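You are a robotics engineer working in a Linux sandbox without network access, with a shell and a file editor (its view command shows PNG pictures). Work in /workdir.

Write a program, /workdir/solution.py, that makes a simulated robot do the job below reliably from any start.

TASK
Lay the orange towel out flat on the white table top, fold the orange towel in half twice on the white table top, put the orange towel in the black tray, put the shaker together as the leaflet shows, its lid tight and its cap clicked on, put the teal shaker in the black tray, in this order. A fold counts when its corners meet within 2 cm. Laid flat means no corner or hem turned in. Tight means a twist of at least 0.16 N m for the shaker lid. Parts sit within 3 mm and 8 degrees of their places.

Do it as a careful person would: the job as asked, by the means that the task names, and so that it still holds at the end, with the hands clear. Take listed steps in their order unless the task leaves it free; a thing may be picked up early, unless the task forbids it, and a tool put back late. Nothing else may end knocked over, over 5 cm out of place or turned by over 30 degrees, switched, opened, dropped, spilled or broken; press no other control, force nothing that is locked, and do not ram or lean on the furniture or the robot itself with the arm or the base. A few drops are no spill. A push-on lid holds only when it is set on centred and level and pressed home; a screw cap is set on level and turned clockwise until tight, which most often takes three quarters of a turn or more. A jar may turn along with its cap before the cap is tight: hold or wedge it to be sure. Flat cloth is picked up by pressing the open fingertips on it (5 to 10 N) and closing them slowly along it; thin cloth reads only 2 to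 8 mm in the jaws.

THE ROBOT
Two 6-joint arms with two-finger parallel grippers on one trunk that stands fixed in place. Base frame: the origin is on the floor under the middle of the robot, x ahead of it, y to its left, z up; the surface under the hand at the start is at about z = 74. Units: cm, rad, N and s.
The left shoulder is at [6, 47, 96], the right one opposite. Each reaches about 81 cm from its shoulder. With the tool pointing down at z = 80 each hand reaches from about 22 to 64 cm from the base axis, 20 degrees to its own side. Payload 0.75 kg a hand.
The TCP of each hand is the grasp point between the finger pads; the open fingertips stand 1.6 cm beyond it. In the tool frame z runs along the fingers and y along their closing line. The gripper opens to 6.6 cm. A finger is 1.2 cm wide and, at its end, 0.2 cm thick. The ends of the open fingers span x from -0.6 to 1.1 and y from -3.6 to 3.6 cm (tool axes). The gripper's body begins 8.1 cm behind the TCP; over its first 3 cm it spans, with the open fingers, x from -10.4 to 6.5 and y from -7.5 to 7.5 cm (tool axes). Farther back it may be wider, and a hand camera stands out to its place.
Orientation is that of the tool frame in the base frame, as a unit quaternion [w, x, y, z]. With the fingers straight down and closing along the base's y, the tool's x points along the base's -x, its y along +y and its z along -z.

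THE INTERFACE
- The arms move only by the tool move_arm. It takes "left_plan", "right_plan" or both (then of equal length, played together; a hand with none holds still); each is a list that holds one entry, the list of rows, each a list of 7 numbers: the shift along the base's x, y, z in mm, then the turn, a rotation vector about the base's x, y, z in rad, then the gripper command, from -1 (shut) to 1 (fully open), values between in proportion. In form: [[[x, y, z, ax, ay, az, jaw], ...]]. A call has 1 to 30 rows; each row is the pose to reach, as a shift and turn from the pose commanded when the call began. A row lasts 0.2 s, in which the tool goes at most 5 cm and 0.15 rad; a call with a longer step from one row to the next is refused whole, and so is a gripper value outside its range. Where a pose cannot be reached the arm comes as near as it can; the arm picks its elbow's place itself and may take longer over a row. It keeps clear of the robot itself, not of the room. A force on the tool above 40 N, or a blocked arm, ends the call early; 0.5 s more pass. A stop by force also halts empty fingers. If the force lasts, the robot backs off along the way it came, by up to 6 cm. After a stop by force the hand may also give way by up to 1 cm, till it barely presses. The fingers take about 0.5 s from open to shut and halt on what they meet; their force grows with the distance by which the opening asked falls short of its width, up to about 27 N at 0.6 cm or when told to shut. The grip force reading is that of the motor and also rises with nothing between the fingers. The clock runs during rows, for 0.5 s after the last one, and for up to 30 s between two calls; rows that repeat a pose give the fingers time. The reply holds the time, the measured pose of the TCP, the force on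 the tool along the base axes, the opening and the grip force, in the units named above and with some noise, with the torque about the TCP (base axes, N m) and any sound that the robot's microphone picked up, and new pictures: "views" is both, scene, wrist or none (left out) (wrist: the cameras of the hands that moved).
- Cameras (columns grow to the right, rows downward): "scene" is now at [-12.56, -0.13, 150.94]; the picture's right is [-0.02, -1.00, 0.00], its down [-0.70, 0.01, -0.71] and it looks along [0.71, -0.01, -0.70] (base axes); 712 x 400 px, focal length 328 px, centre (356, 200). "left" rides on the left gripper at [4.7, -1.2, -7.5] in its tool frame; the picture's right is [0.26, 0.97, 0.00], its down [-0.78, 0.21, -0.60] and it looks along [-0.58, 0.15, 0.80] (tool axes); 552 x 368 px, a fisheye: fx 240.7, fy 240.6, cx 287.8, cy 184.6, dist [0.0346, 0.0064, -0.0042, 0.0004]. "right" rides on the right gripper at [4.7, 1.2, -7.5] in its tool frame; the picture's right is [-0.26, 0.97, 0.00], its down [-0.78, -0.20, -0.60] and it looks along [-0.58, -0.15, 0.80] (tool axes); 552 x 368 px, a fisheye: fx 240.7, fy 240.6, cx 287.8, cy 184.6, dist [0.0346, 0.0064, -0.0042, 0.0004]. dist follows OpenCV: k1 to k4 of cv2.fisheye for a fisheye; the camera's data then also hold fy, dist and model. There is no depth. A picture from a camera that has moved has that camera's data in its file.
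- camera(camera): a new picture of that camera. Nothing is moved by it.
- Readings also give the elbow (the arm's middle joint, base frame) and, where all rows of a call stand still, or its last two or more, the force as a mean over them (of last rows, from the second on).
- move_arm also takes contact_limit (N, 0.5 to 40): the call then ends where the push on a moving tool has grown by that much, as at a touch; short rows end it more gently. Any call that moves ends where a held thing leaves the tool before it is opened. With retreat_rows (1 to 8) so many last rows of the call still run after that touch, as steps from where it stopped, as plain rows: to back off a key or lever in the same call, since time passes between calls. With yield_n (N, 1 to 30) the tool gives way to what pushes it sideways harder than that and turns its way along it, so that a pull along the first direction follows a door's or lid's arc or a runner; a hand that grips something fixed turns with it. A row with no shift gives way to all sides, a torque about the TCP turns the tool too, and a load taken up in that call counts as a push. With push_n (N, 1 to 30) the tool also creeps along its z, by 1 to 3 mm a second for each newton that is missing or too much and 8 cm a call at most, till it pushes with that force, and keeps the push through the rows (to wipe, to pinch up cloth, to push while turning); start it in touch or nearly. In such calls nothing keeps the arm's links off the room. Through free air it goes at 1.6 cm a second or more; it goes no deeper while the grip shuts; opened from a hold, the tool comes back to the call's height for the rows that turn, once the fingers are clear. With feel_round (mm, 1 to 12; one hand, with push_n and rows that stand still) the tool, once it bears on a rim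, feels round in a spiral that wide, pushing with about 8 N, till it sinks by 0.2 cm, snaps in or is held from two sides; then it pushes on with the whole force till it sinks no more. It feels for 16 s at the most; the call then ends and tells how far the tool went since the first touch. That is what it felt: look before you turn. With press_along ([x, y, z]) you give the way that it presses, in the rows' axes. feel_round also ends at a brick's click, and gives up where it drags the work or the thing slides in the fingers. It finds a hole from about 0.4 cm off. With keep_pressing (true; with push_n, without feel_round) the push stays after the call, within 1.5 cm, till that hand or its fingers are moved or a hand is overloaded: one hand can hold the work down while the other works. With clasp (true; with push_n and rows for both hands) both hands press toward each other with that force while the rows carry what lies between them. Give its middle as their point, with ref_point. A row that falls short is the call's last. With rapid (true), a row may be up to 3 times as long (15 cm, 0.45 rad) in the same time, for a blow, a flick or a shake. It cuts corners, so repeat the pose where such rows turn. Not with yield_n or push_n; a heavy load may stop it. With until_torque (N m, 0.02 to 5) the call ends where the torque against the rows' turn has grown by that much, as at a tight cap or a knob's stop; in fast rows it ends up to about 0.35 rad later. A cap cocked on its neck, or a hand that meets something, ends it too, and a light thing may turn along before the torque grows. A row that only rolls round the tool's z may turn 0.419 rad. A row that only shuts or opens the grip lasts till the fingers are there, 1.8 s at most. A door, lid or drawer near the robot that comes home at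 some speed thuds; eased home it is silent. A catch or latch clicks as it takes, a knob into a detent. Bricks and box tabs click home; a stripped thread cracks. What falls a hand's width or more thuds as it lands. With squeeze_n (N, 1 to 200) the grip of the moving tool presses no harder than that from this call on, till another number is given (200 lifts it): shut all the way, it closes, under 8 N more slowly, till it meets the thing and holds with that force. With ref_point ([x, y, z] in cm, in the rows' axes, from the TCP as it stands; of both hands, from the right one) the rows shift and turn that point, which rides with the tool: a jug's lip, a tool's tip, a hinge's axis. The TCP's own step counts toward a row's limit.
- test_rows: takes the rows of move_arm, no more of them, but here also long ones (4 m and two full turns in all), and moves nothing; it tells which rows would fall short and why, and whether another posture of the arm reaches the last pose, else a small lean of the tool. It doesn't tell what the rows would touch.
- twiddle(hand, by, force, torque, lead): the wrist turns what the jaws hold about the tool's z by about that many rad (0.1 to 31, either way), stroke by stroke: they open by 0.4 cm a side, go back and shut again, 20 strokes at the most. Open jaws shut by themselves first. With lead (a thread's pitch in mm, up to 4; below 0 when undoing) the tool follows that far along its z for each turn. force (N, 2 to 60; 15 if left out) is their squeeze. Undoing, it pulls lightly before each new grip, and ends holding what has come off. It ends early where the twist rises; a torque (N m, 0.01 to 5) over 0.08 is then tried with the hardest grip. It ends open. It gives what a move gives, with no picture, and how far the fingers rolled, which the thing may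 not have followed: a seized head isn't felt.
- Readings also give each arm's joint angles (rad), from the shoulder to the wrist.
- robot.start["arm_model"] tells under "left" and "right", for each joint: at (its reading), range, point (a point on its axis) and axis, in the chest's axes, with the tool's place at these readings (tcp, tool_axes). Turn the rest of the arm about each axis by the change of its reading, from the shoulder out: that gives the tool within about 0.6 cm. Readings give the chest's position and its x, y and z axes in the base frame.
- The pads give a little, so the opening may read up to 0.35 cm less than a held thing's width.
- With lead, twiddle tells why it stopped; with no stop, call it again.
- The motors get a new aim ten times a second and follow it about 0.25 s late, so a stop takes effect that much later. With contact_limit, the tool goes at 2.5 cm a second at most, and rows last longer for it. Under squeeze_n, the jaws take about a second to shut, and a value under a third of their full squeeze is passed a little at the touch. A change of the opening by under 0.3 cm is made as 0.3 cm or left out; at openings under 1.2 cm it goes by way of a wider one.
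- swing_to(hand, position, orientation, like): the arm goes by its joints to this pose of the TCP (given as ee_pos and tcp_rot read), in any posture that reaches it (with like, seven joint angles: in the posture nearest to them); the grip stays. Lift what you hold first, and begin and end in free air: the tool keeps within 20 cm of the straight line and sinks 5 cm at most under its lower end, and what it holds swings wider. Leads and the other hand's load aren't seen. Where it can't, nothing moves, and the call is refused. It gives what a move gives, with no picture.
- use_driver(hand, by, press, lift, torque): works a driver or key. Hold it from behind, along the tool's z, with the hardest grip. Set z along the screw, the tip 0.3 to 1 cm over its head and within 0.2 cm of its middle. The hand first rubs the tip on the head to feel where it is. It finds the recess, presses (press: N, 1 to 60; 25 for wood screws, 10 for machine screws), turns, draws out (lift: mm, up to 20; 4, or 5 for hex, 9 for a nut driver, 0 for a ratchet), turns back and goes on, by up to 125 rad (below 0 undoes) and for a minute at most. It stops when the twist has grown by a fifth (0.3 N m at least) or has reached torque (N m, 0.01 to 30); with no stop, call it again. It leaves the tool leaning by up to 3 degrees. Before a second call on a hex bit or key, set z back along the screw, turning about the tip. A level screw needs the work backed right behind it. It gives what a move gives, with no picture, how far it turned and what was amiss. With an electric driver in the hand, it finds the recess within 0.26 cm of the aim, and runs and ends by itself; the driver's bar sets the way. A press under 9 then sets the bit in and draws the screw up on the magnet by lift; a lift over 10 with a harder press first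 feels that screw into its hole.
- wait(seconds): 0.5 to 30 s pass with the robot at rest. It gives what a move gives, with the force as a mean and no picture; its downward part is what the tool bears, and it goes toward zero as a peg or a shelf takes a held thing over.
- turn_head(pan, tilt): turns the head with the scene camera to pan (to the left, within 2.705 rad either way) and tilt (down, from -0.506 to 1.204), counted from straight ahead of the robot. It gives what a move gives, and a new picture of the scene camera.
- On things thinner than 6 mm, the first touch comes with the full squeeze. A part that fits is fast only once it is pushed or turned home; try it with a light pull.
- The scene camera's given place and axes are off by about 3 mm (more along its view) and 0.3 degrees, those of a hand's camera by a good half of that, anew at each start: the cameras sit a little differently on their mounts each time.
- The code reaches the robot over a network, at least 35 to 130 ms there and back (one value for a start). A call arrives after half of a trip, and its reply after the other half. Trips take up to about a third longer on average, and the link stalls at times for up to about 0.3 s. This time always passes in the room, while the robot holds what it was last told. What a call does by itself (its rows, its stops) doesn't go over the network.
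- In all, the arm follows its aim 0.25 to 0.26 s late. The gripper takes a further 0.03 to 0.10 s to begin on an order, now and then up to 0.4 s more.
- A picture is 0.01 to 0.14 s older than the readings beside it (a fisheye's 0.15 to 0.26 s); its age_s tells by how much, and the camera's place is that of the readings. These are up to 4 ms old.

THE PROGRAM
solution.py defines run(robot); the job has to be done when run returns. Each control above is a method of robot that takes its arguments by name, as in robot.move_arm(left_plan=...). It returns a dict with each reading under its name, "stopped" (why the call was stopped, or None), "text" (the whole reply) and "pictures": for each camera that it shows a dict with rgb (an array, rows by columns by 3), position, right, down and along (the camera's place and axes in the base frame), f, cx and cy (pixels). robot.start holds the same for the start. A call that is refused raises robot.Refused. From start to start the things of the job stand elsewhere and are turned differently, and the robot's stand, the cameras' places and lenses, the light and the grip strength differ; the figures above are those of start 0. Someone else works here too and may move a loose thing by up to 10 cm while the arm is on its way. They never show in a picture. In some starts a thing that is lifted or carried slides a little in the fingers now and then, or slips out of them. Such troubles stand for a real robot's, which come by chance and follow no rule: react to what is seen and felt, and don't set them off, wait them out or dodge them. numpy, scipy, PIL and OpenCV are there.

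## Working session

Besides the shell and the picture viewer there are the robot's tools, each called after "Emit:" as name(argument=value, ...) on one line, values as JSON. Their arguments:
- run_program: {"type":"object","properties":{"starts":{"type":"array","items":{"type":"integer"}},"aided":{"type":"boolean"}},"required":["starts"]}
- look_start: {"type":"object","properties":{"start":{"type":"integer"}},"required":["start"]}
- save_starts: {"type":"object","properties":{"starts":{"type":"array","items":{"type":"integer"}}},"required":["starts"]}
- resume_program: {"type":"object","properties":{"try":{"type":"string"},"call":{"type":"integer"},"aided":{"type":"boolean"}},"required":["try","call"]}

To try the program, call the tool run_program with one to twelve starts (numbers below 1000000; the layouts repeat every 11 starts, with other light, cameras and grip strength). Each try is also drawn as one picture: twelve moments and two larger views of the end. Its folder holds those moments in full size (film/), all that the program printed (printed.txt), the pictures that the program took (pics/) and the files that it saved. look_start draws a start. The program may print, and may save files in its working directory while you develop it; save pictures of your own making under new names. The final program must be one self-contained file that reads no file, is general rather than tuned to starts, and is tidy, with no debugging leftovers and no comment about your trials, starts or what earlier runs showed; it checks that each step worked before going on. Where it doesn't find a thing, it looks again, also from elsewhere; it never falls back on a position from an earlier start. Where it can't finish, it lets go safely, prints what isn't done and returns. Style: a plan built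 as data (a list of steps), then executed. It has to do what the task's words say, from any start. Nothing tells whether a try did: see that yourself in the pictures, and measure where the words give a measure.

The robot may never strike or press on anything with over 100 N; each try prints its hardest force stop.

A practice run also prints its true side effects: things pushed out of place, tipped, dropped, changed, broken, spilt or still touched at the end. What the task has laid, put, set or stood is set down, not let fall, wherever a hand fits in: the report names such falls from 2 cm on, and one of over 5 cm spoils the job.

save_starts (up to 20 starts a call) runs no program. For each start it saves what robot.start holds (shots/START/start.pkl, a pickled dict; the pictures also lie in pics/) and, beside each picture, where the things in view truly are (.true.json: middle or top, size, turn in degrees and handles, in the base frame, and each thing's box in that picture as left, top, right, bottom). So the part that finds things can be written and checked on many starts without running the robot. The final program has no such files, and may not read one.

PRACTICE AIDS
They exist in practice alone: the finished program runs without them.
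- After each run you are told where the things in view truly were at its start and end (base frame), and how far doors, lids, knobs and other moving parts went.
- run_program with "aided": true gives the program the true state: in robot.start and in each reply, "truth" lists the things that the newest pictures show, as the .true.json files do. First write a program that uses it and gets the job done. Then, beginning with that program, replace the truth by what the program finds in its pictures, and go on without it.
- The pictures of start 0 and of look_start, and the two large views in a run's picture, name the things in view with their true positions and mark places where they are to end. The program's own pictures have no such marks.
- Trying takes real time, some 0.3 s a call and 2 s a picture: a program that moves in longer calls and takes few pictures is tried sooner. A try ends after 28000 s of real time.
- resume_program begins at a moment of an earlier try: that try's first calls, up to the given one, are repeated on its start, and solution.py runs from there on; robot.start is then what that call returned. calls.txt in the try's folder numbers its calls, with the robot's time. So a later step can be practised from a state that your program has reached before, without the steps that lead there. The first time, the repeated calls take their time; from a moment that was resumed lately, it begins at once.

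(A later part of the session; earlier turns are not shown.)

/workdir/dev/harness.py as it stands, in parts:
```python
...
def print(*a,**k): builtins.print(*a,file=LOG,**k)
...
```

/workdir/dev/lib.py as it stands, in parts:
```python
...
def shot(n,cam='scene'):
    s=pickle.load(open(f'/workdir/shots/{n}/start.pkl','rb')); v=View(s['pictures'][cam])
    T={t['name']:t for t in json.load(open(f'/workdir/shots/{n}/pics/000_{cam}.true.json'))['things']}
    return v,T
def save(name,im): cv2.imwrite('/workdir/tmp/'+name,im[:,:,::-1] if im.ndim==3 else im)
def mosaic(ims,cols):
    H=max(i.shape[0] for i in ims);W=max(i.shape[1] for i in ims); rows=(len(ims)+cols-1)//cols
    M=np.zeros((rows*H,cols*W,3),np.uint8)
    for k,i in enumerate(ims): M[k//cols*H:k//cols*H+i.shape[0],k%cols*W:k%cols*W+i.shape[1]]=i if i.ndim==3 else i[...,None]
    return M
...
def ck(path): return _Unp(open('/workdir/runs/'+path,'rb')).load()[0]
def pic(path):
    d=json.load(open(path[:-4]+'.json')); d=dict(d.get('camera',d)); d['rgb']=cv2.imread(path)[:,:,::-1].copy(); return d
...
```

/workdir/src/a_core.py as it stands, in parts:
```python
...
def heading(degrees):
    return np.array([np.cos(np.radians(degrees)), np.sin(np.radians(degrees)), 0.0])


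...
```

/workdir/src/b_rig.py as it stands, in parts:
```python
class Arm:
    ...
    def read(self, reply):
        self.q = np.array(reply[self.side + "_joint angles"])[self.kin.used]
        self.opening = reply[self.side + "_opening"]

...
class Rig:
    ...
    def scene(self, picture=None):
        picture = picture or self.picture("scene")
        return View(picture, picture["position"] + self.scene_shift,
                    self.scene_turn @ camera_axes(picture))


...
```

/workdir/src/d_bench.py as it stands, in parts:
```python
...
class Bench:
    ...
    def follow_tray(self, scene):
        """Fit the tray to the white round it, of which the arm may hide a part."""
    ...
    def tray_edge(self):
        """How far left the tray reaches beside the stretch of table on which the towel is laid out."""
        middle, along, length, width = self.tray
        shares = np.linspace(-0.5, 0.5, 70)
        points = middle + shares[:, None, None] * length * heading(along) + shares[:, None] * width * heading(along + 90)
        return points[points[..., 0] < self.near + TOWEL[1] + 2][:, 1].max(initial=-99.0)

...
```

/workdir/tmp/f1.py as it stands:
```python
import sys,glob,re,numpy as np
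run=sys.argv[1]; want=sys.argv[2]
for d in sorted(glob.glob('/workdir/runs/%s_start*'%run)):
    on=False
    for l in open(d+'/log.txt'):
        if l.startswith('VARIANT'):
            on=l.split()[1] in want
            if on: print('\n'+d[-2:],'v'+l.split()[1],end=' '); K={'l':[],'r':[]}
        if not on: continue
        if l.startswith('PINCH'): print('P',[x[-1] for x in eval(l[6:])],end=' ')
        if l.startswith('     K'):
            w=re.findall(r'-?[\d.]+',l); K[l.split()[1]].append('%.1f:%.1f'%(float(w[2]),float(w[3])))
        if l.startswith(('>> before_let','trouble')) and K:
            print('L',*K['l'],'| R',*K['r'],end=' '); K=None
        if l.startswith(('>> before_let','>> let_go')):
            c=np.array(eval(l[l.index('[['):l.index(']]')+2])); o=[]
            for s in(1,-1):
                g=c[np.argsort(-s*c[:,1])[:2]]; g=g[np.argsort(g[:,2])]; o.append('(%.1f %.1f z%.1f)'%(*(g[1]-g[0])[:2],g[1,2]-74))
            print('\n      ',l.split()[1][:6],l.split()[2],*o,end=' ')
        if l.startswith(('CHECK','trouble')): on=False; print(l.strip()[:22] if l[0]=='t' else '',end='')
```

```bash
cd /workdir && python3 tmp/f2.py 048 | cut -c1-220; python3 tmp/f1.py 048 0 | cut -c1-200; cat dev/dry2.py
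```

```text
22 B-A [-0.1  0.3] C-D [0.1 1.6] P (2, [38.9, -22.1], 18.0, 0, 4.8, 0.86) 
       pinch_ c532 A [30.6 17.1 74.3] B(-0.1 0.2 z0.8) C(2.7 -41.2 z5.4) D(3.7 -42.9 z4.2) 16.6:5.1 16.6:0.6 17.4:0.6 18.1:0.4 tips [39.29 -3.95 76.79] 
       before c544 A [31.4 -1.7 74.3] B(-0.1 0.3 z0.8) C(1.4 0.8 z5.2) D(1.9 -4.6 z5.2) 
       let_go c547 A [31.4 -1.7 74.3] B(-0.1 0.3 z0.8) C(0.5 2.2 z0.9) D(0.8 1.3 z2.1) sides [14.33, 22.26, 16.26, 23.32] P (4, [41.3, -3.6], 15.0, 11, 6.2, 0.74) 
       pinch_ c565 A [32.2 -0.8 74.3] B(0.2 0.3 z1.5) C(1.0 1.4 z4.4) D(0.1 0.3 z4.9) <not all layers of the> tips [41.27 -3.05 77.55] 
       before c566 A [32.2 -0.8 74.3] B(0.2 0.3 z1.5) C(1.0 1.4 z4.4) D(0.1 0.3 z4.9) 
       let_go c569 A [31.9 -0.9 74.3] B(0.1 0.3 z0.8) C(0.6 2.1 z0.7) D(0.3 1.4 z1.8) P (4, [40.0, -2.7], 15.0, 11, 6.2, 0.74) 
       pinch_ c581 A [32.8  0.3 74.3] B(0.5 0.5 z1.5) C(2.1 1.2 z1.7) D(-0.1 -1.0 z7.0) <not all layers of the> tips [39.91 -1.81 78.02] 
       before c582 A [32.8  0.3 74.3] B(0.5 0.5 z1.5) C(2.1 1.2 z1.7) D(0.0 -1.0 z7.0) 
       let_go c585 A [32.6  0.2 74.3] B(0.1 0.4 z0.7) C(-0.2 1.9 z0.3) D(0.2 1.7 z2.0) P (4, [41.1, -2.0], 15.0, 18, 6.2, 0.9) 
       pinch_ c597 A [32.9  1.2 74.3] B(0.7 0.2 z2.1) C(1.2 1.8 z2.1) D(0.6 0.5 z5.8) tips [ 41.54 -41.04  75.96] 
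       before c604 A [ 57.1 -35.5  78. ] B(-18.2 -9.1 z0.8) C(-18.5 -9.8 z0.7) D(-20.1 -11.1 z3.1) 
       let_go c607 A [ 56.8 -35.6  78.1] B(-17.5 -8.8 z0.7) C(-19.4 -10.7 z0.7) D(-19.9 -12.2 z3.1) sides [25.31, 18.77, 22.12, 19.1 ] 
23 B-A [ 2.6 -0.8] C-D [0.7 0.9] P (2, [37.6, -22.0], 18.0, 0, 4.8, 0.59) 
       pinch_ c367 A [30.8 18.1 74.5] B(2.3 -0.7 z2.3) C(2.8 -42.3 z5.2) D(3.8 -43.4 z0.3) 16.6:5.4 16.6:1.2 18.0:0.2 tips [36.06 -5.52 76.53] 
       before c377 A [29.3 -2.7 74.5] B(2.4 -0.5 z2.1) C(2.3 -3.1 z5.8) D(4.9 -6.0 z3.8) 
       let_go c380 A [29.3 -2.6 74.4] B(2.1 -0.5 z1.8) C(0.9 1.2 z2.4) D(0.2 -0.2 z3.6) sides [15.47, 21.49, 15.98, 21.83] P (4, [37.7, -5.9], 30.0, 21, 6.2, 0.87) 
       pinch_ c398 A [31.9 -1.4 76.2] B(0.4 -1.4 z4.4) C(0.2 0.5 z3.9) D(-2.0 -0.7 z6.2) tips [ 40.94 -42.67  76.74] 
       before c405 A [ 38.7 -48.2  74.8] B(-0.5 0.4 z3.8) C(-2.1 1.2 z4.4) D(-0.2 -0.9 z7.5) 
       let_go c408 A [ 38.2 -48.6  74.7] B(-1.4 -0.4 z1.2) C(-3.1 0.1 z0.7) D(-2.6 -2.3 z2.7) sides [21.67, 16.74, 20.83, 14.59] 
29 B-A [0.1 0.5] C-D [-0.3  1.6] P (2, [37.2, -22.1], 18.0, 0, 4.8, 0.44) 
       pinch_ c666 A [29.  18.1 74.3] B(0.2 0.1 z1.2) C(3.2 -42.2 z5.7) D(3.8 -43.3 z3.0) 16.6:5.9 16.6:1.8 18.1:0.7 19.0:0.8 19.9:-0.9 19.1:-0.4 tips [35.31 -3.39 76.55] 
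       before c684 A [29.2 -2.1 74.3] B(0.2 0.1 z1.2) C(1.0 2.1 z2.3) D(1.1 -0.8 z4.9) 
       let_go c687 A [29.2 -2.1 74.3] B(0.1 0.1 z0.8) C(-0.7 2.1 z0.4) D(-0.7 0.2 z2.2) sides [15.24, 22.22, 14.3 , 23.85] P (4, [36.3, -3.8], 30.0, 26, 6.2, 0.79) 
       pinch_ c705 A [30.  -1.  76.1] B(0.2 0.0 z2.7) C(0.0 1.9 z1.7) D(-1.2 -0.2 z5.2) tips [ 34.8  -42.65  76.66] 
       before c712 A [ 51.8 -33.4  74.7] B(-19.3 -7.2 z0.8) C(-22.9 -13.2 z1.4) D(-21.8 -14.8 z4.0) 
       let_go c715 A [ 51.8 -33.4  74.7] B(-19.4 -7.6 z0.7) C(-23.2 -14.2 z0.7) D(-22.2 -15.4 z1.9) 
30 B-A [0.  0.2] C-D [-0.2  1.5] P (2, [37.9, -18.7], 18.0, 0, 4.8, 0.89) 
       pinch_ c441 A [30.4 21.6 74.4] B(0.1 0.1 z1.0) C(2.8 -43.0 z4.8) D(3.8 -43.7 z2.8) 16.6:4.7 16.6:-0.1 tips [37.65 -3.03 76.49] 
       before c449 A [30.7  0.9 74.4] B(0.1 0.1 z1.0) C(1.0 -3.1 z5.3) D(2.4 -7.3 z4.2) 
       let_go c452 A [30.6  1.  74.3] B(0.1 0.1 z0.9) C(0.5 -0.3 z1.5) D(0.9 -0.8 z2.3) sides [14.88, 21.5 , 16.28, 21.62] P (4, [38.7, -2.7], 30.0, 29, 6.2, 1.29) 
       pinch_ c470 A [32.5  1.3 76. ] B(-0.6 -0.2 z3.2) C(-0.4 -0.6 z5.3) D(-0.9 -2.2 z6.9) tips [ 34.96 -39.69  76.47] 
       before c477 A [ 30.9 -46.3  76.7] B(0.7 1.1 z6.5) C(1.4 1.6 z7.4) D(5.0 1.9 z9.1) 
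       let_go c480 A [ 30.7 -48.4  75.1] B(-0.5 0.8 z2.5) C(-0.4 1.2 z2.9) D(0.3 1.3 z3.2) sides [22.71, 16.6 , 24.36, 14.93] 
31 B-A [-0.4 -0.4] C-D [-0.7  1.6] P (2, [37.8, -20.6], 18.0, 0, 4.8, 0.46) 
       pinch_ c366 A [29.3 19.  74.3] B(-0.3 -0.3 z1.3) C(3.8 -41.8 z5.1) D(5.0 -42.4 z4.1) 16.6:5.7 16.6:1.0 17.9:0.3 tips [36.02 -5.78 76.52] 
       before c376 A [29.1 -3.  74.3] B(-0.4 -0.2 z1.1) C(1.8 -0.2 z5.2) D(3.6 -2.5 z5.4) 
       let_go c379 A [29.1 -3.  74.3] B(-0.4 -0.2 z1.0) C(0.4 0.2 z3.1) D(1.8 -1.4 z4.0) sides [14.93, 22.84, 14.7 , 22.14] P (4, [37.0, -5.7], 30.0, 14, 6.2, 1.2) 
       pinch_ c397 A [31.3 -2.  76.3] B(-0.4 0.4 z3.2) C(-1.0 -1.0 z6.7) D(-0.1 -2.8 z6.5) tips [ 35.62 -40.83  76.8 ] 
       before c404 A [ 34.3 -47.1  76.6] B(-2.1 1.3 z5.6) C(-0.4 1.0 z7.1) D(0.7 1.4 z6.4) 
       let_go c407 A [ 33.6 -47.2  75.2] B(-3.0 0.0 z3.0) C(-2.4 0.2 z3.3) D(-0.5 0.6 z4.2) sides [24.19, 16.57, 23.18, 15.19] 

22 v0 P [0.47, 0.31] L 8.7:2.6 8.7:1.5 10.2:2.0 11.7:-0.2 | R 8.7:2.1 8.7:2.0 10.2:0.7 11.0:0.2 
       before c508 (2.6 -0.5 z2.2) (2.8 2.0 z1.4) 
       let_go c511 (-0.1 0.3 z0.9) (0.1 1.6 z2.4) 
23 v0 P [0.37, 0.28] L 8.7:1.9 8.7:1.7 10.2:-0.3 | R 8.7:3.7 8.7:1.7 10.2:0.2 
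       before c342 (4.0 -0.2 z1.9) (2.3 1.7 z2.0) 
       let_go c345 (2.6 -0.8 z2.6) (0.7 0.9 z1.0) 
27 v0 P [0.35, 0.36] L 8.7:3.5 8.7:-0.4 8.7:-0.5 | R 8.7:4.0 8.7:1.3 10.2:0.2 
       before c364 (6.1 0.3 z1.8) (1.7 1.7 z3.0) 
       let_go c367 (9.1 -1.0 z1.5) (0.7 1.3 z1.2) 
29 v0 P [0.26, 0.4] L 8.7:3.3 8.7:3.1 10.2:1.4 11.7:1.8 13.2:0.0 13.2:0.3 | R 8.7:1.8 8.7:1.1 10.0:0.6 10.7:-0.1 10.7:-0.9 9.8:-0.1 
       before c642 (1.3 0.3 z2.2) (4.7 2.5 z1.3) 
       let_go c645 (0.1 0.5 z1.1) (-0.3 1.6 z2.0) 
30 v0 P [0.34, 0.45] L 8.7:2.3 8.7:1.9 10.2:0.7 11.0:0.0 | R 8.7:2.2 8.7:1.3 10.2:0.0 10.2:0.3 
       before c417 (2.1 0.1 z2.6) (4.3 1.3 z2.0) 
       let_go c420 (0.0 0.2 z1.0) (-0.2 1.5 z1.8) 
31 v0 P [0.34, 0.36] L 8.7:2.0 8.7:-0.8 7.9:-0.3 7.9:-0.3 7.9:-0.3 7.9:-0.5 | R 8.7:3.9 8.7:1.6 8.7:1.5 10.2:2.2 11.7:1.2 13.1:0.2 
       before c342 (7.5 0.6 z2.0) (0.4 0.9 z2.7) 
       let_go c345 (-0.4 -0.4 z1.1) (-0.7 1.6 z0.9) 
# kinematic dry run of the towel steps with painted pictures, on the checkpoints of run 046
exec(open('/workdir/dev/lib.py').read())
import sys
start=pickle.load(open('/workdir/shots/4/start.pkl','rb'))
ST={}; exec(open('/workdir/dev/x12.py').read().split('def closeups')[0])
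def send(self,commands,free=True,**o):
    for arm,(aims,jaws) in commands.items():
        for a in aims:
            p,R,_=arm.kin.forward(a); w=p-8.4*R[:,2]
            if w[0]<24.5 and w[2]<92.5: print('   KEEPOUT',arm.side,w); break
        arm.aim=aims[-1]; arm.jaw=jaws[-1]; arm.q=arm.aim-arm.sag(arm.aim); arm.opening=max((arm.jaw+1)*3.3,1.0)
    ST['t']=ST.get('t',0)+0.2*max(len(a) for a,_ in commands.values())+0.6
    return True
Rig.send=send; Rig.call=lambda s,n,**k: start
def painted(v,bench):
    im=np.full(v.rgb.shape,220,np.uint8)
    def poly(P,col):
        P=np.array(P); Q=np.vstack([np.linspace(a,b,30) for a,b in zip(P,np.roll(P,-1,0))])
        cv2.fillPoly(im,[np.round(np.clip(v.project(Q),-3000,3000)*16).astype(np.int32)],col,cv2.LINE_AA,4)
    m,a,l,w=bench.tray
    if not v.fisheye: poly([at(m+s*l/2*heading(a)+t*w/2*heading(a+90),76) for s,t in((1,1),(1,-1),(-1,-1),(-1,1))],(20,20,20))
    x0,x1,y0,y1,z=ST['box']; poly([(x0,y0,z),(x1,y0,z),(x1,y1,z),(x0,y1,z)],(230,110,40))
    v.rgb=im; return v
Rig.picture=lambda s,c: start['pictures'][c]
_l,_s=Rig.look,Rig.scene
Rig.look=lambda s,arm: painted(_l(s,arm),job.bench)
Rig.scene=lambda s,p=None: painted(_s(s,SC),job.bench)
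Flap.excess=lambda s,b,v,f=Flap.excess: (f(s,b,v),EX.pop() if EX else 0.0)[1]
_ep=edge_pinch
def edge_pinch(*a,**k):
    r=_ep(*a,**k); ST.setdefault('p',[]).append(r and (float(r.rolls[1]),round(np.degrees(np.arccos(-r.R[2,2]))))); return r
_tow=tow
def tow(job,routes,speed=8.0):
    _tow(job,routes,speed)
    if ST.get('drag'): x0,x1,y0,y1,z=ST['box']; y1=job.rig.right.tips[1]+35.5; ST['box']=(x0,x1,y1-25,y1,z); ST['drag']=0; ST['y1']=y1
for n in range(11,22):
    job=ck('046_start%d/ck_calibrate.pkl'%n); b=job.bench; b.near=b.grid.points[...,0][b.inset>0].min()+4; parts=list(PARTS)
    while in_the_way(b,parts):
        part=min(in_the_way(b,parts),key=lambda p:(grip_axes(b,p,b.places[p]) is None,p is BOTTLE,-p.extent)); parts.remove(part)
        del b.places[part]; b.places[part]=parking(b,part)[0]
    V=VAR[n%4]; globals().update(V)
    SC=pic(sorted(glob.glob('/workdir/runs/046_start%d/pics/*scene.png'%n))[1])
    x,y,_=b.zone(); out=[]; t0=time.time()
    for name,box in(('spread',(x,x+29.4,y,y+44.4,74.45)),('fold_lengthwise',)*2,('spread',(x,x+14.5,y,y+44.4,74.9)),('fold_crosswise',)*2,('stow_towel',None)):
        if box is None: box=(x,x+14.5,ST['y1']-22,ST['y1'],75.3)
        if not isinstance(box,str): ST['box']=box
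        ST['drag']=name=='fold_crosswise'; ST['p']=[]; ST['t']=0; job.relaid=0; EX=[-1,-1,1,1,0,0]
        try: globals()[name](job); out.append('%s %s %.0fs'%(name[:6],ST['p'][-2:],ST['t']))
        except Trouble as e: out.append('%s TROUBLE %s'%(name,e))
    print(n,b.zone()[:2],'edge %.1f y1 %.1f'%(b.tray_edge(),ST['y1']),' | '.join(out),'%.0f'%(time.time()-t0))
```

```bash
cd /workdir && cat > tmp/te.py <<'E'
exec(open('/workdir/dev/lib.py').read())
for n in range(22,33):
    job=ck('048_start%d/ck_calibrate.pkl'%n); b=job.bench
    middle, along, length, width = b.tray
    shares = np.linspace(-0.5, 0.5, 140)
    P = middle + shares[:, None, None] * length * heading(along) + shares[:, None] * width * heading(along + 90)
    e=lambda x0,x1: P[(P[...,0]<b.near+x1)&(P[...,0]>b.near+x0)][:,1].max(initial=-99)
    print(n,n%11,'near %.1f'%b.near,'tray',middle[:2].round(1),'%.0f %.1f %.1f'%(along,length,width),'edge all %.1f strip %.1f pinch %.1f'%(b.tray_edge(),e(-1,16),e(5,10)),'near end',(middle-length/2*heading(along))[:2].round(1))
E
python3 tmp/te.py; cat dev/lib.py | head -40
```

```text
22 0 near 29.8 tray [ 52.2 -42.7] -9 36.9 24.0 edge all -27.9 strip -27.9 pinch -27.9 near end [ 34.  -39.8]
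23 1 near 29.2 tray [ 51.  -41.5] 7 36.7 24.2 edge all -28.2 strip -30.0 pinch -30.7 near end [ 32.8 -43.7]
24 2 near 29.2 tray [ 54.7 -49.3] 1 39.9 32.0 edge all -33.2 strip -33.6 pinch -33.7 near end [ 34.7 -49.8]
25 3 near 29.5 tray [ 51.3 -38.8] 13 36.5 24.3 edge all -24.1 strip -27.7 pinch -29.1 near end [ 33.6 -43. ]
26 4 near 29.5 tray [ 50.  -39.9] -14 36.7 23.6 edge all -24.1 strip -24.1 pinch -24.1 near end [ 32.1 -35.5]
27 5 near 28.8 tray [ 52.7 -44. ] 7 36.3 24.3 edge all -30.9 strip -32.8 pinch -33.6 near end [ 34.7 -46.4]
28 6 near 29.0 tray [ 59.2 -39.7] 4 36.8 23.9 edge all -27.6 strip -28.7 pinch -99.0 near end [ 40.8 -41. ]
29 7 near 28.8 tray [ 45.5 -43.8] -6 36.6 24.3 edge all -29.7 strip -29.7 pinch -30.3 near end [ 27.4 -41.8]
30 8 near 29.0 tray [ 45.4 -38.4] 8 36.0 23.9 edge all -24.3 strip -26.4 pinch -27.2 near end [ 27.6 -40.7]
31 9 near 29.0 tray [ 46.6 -41.2] -2 36.7 23.7 edge all -28.6 strip -28.6 pinch -28.8 near end [ 28.3 -40.5]
32 10 near 28.8 tray [ 49.2 -41.4] -7 36.8 23.7 edge all -27.3 strip -27.3 pinch -27.5 near end [ 30.9 -39. ]
import glob,pickle,json,time,numpy as np
np.set_printoptions(precision=2, suppress=True, linewidth=170)
exec(''.join(open(f).read() for f in sorted(glob.glob('/workdir/src/*.py'))))
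def load(f):
    d=pickle.load(open(f,'rb')); v=View(d['picture'],d['p'],d['R'],d.get('hand')); v.extra=d; return v
def shot(n,cam='scene'):
    s=pickle.load(open(f'/workdir/shots/{n}/start.pkl','rb')); v=View(s['pictures'][cam])
    T={t['name']:t for t in json.load(open(f'/workdir/shots/{n}/pics/000_{cam}.true.json'))['things']}
    return v,T
def save(name,im): cv2.imwrite('/workdir/tmp/'+name,im[:,:,::-1] if im.ndim==3 else im)
def mosaic(ims,cols):
    H=max(i.shape[0] for i in ims);W=max(i.shape[1] for i in ims); rows=(len(ims)+cols-1)//cols
    M=np.zeros((rows*H,cols*W,3),np.uint8)
    for k,i in enumerate(ims): M[k//cols*H:k//cols*H+i.shape[0],k%cols*W:k%cols*W+i.shape[1]]=i if i.ndim==3 else i[...,None]
    return M
PAL=np.array([(255,255,255),(150,150,150),(255,0,255),(0,0,0),(255,230,0),(255,110,0),(0,160,160),(0,0,200)],np.uint8)
def draw(im,v,part,foot,axes=np.eye(3),col=(255,0,0),z=1):
    m=part.mask(v,foot,axes,np.zeros(2,int),np.array(v.rgb.shape[1::-1]),z)
    cs,_=cv2.findContours(m,cv2.RETR_LIST,cv2.CHAIN_APPROX_NONE); cv2.drawContours(im,cs,-1,col,1); return im
NAMES={'teal shaker':BOTTLE,'whisk ball':BALL,'carry ring':RING,'yellow strainer':STRAINER,'shaker lid':LID,'spout cap':CAP}
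def true_foot(t):
    c=at(t['centre'],t['foot_top_z'][0])
    return c-1.2*heading(t['yaw']) if t['name']=='carry ring' else c
class _Unp(pickle.Unpickler):
    def persistent_load(s, n): return globals()[n]
def ck(path): return _Unp(open('/workdir/runs/'+path,'rb')).load()[0]
def pic(path):
    d=json.load(open(path[:-4]+'.json')); d=dict(d.get('camera',d)); d['rgb']=cv2.imread(path)[:,:,::-1].copy(); return d
def calviews(run,name='room'):
    """The 17 calibration views of a run, calibrated."""
    job=ck('%s/ck_%s.pkl'%(run,name)); rig=job.rig; views=[]; P='/workdir/runs/%s/pics/'%run
    for arm in rig.arms:
        fs=sorted(glob.glob(P+'*_%s.png'%arm.side)); p0=pic(fs[0]); 
        for f in fs[1:9]:
            d=pic(f); Rc=camera_axes(d); s=arm.sign
            mount=np.array([[0.26*s,0.97,0],[-0.78,0.21*s,-0.6],[-0.58,0.15*s,0.8]]).T; mount=Rotation.from_matrix(mount).as_matrix()
            R=Rc@mount.T; p=np.array(d['position'])-R@[4.7,-1.2*s,-7.5]
            o,sh=arm.offsets,arm.shift; arm.offsets,arm.shift=np.zeros(6),np.zeros(3); q=arm.solve(p,R); arm.offsets,arm.shift=o,sh
            views.append(arm.view(d,q))
    views.append(rig.scene(pic(sorted(glob.glob(P+'*scene.png'))[1])))
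```

```bash
cd /workdir && cat > tmp/te2.py <<'E'
exec(open('/workdir/dev/lib.py').read())
ims=[]
for n in range(22,33):
    job=ck('048_start%d/ck_calibrate.pkl'%n); b=job.bench
    v=job.rig.scene(pic(sorted(glob.glob('/workdir/runs/048_start%d/pics/*scene.png'%n))[1]))
    try: t=shot(n%11)[1]['black tray']
    except Exception as e: t=None
    a=b.tray
    b.tray=(a[0],a[1],36.5,24.0); b.follow_tray(v)
    print(n,a[0][:2],'%.0f'%a[1],'->',b.tray[0][:2],'%.0f'%b.tray[1],t and (t['centre'],t.get('yaw'),t.get('size')))
    if n in(24,28): ims.append(v.rgb)
save('m.png',mosaic(ims,1))
E
python3 tmp/te2.py
```

```text
Traceback (most recent call last):
  File "/workdir/tmp/te2.py", line 10, in <module>
    print(n,a[0][:2],'%.0f'%a[1],'->',b.tray[0][:2],'%.0f'%b.tray[1],t and (t['centre'],t.get('yaw'),t.get('size')))
                                                                            ~^^^^^^^^^^
KeyError: 'centre'
```

View /workdir/tmp/m.png

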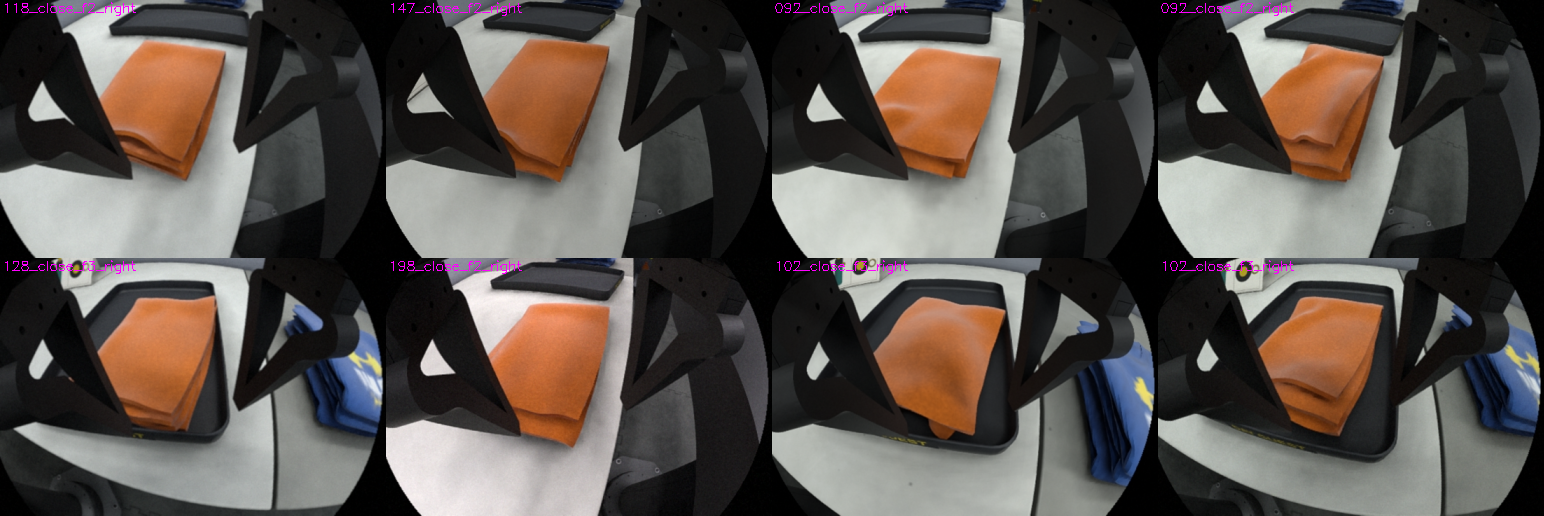

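```bash
cd /workdir && sed -i "s/t and (t\['centre'\],t.get('yaw'),t.get('size'))/t and {k:x for k,x in t.items() if k not in('name','box')}/" tmp/te2.py && python3 tmp/te2.py
```

```text
22 [ 52.17 -42.72] -9 -> [ 52.17 -42.72] -9 {'top': [52.1, -42.5, 74.4], 'size': [22.4, 34.4], 'yaw': -99.0}
23 [ 50.98 -41.54] 7 -> [ 50.98 -41.54] 7 {'centre': [50.9, -41.2, 75.4], 'size': [23.0, 35.0, 2.8], 'yaw': -83.0, 'tilt': 0, 'foot_top_z': [74.0, 76.8]}
24 [ 54.68 -49.32] 1 -> [ 56.18 -45.32] -1 {'top': [56.2, -45.7, 74.4], 'size': [22.4, 34.4], 'yaw': -88.0}
25 [ 51.32 -38.81] 13 -> [ 51.32 -38.81] 13 {'top': [50.7, -39.1, 74.4], 'size': [22.4, 34.4], 'yaw': -77.0}
26 [ 49.96 -39.91] -14 -> [ 49.96 -39.91] -14 {'top': [50.0, -40.0, 74.4], 'size': [22.4, 34.4], 'yaw': -104.0}
27 [ 52.69 -44.04] 7 -> [ 52.69 -44.04] 5 {'centre': [53.4, -43.9, 75.4], 'size': [23.0, 35.0, 2.8], 'yaw': -83.0, 'tilt': 0, 'foot_top_z': [74.0, 76.8]}
28 [ 59.18 -39.69] 4 -> [ 59.18 -39.69] 4 {'top': [59.6, -39.9, 74.4], 'size': [22.4, 34.4], 'yaw': -86.0}
29 [ 45.55 -43.81] -6 -> [ 45.55 -43.81] -6 {'top': [46.1, -43.7, 74.4], 'size': [22.4, 34.4], 'yaw': -97.0}
30 [ 45.41 -38.35] 8 -> [ 45.41 -38.35] 8 {'top': [46.0, -38.6, 74.4], 'size': [22.4, 34.4], 'yaw': -83.0}
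31 [ 46.59 -41.25] -2 -> [ 46.59 -41.25] -2 {'centre': [47.0, -41.1, 75.4], 'size': [23.0, 35.0, 2.8], 'yaw': -92.0, 'tilt': 0, 'foot_top_z': [74.0, 76.8]}
32 [ 49.16 -41.44] -7 -> [ 49.16 -41.44] -7 {'centre': [49.9, -41.2, 75.4], 'size': [23.0, 35.0, 2.8], 'yaw': -97.0, 'tilt': 0, 'foot_top_z': [74.0, 76.8]}
```

View /workdir/tmp/m.png

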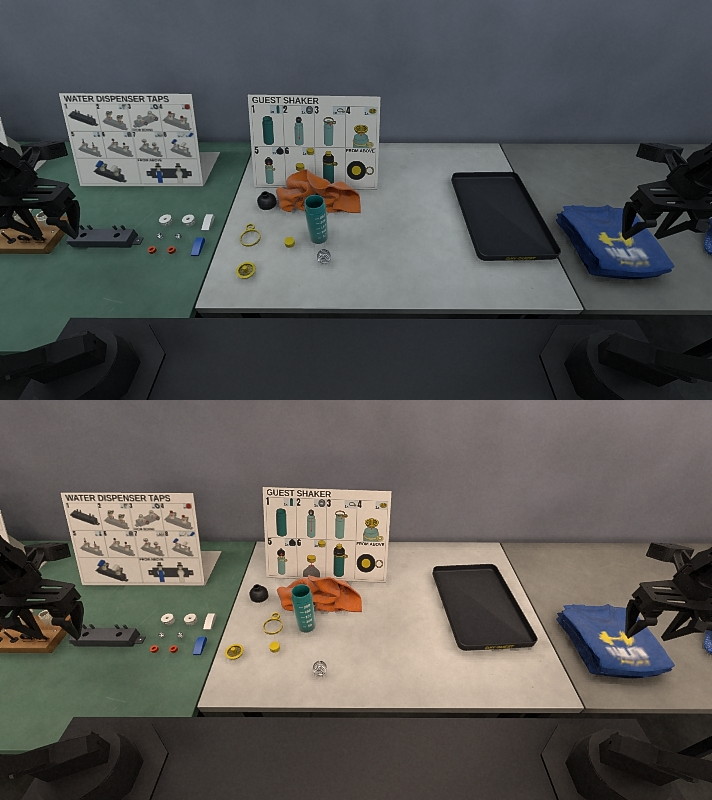

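```bash
cd /workdir && mkdir -p bak/ctx9 && cp src/*.py bak/ctx9/ && cat dev/ed.py && grep -n "\.tray\b\|tray\[" src/*.py
```

```text
def sub(f,a,b,n=1):
    f='/workdir/src/'+f; s=open(f).read(); assert s.count(a)>=1,(f,a); open(f,'w').write(s.replace(a,b) if n==0 else s.replace(a,b,n))
def between(f,a,b,new):
    """Replace from the start of a up to (not including) b."""
    f='/workdir/src/'+f; s=open(f).read(); i=s.index(a); j=s.index(b,i+1) if b else len(s); open(f,'w').write(s[:i]+new+s[j:])
src/d_bench.py:37:        self.tray = None          # middle, bearing of the long axis, length, width
src/d_bench.py:88:        self.tray = ((a + c) / 2, wrap(bearing(length), 180), norm(length), norm(width))
src/d_bench.py:92:        middle, along, length, width = self.tray
src/d_bench.py:105:        self.tray = (*max(fits, key=lambda f: f[0])[1:], length, width)
src/d_bench.py:137:        middle, along, length, width = self.tray
src/d_bench.py:143:        middle, along, length, width = self.tray
src/g_cloth.py:465:        middle, along, length, _ = bench.tray
src/g_cloth.py:474:    let_go(job, [arm], 4.5, -0.7 * heading(bench.tray[1]))
src/h_shaker.py:349:    grid = Grid.around(bench.tray[0], 22, 0.25)
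src/h_shaker.py:353:    own = (grid.points - bench.tray[0]) @ turn(UP, bench.tray[1])
src/h_shaker.py:356:    print('   tray', bench.tray, 'spot', grid.points[best], room[best])
src/h_shaker.py:383:    middle = bench.tray[0]
src/h_shaker.py:385:    if norm(bench.tray[0] - middle) > 2.5:
```

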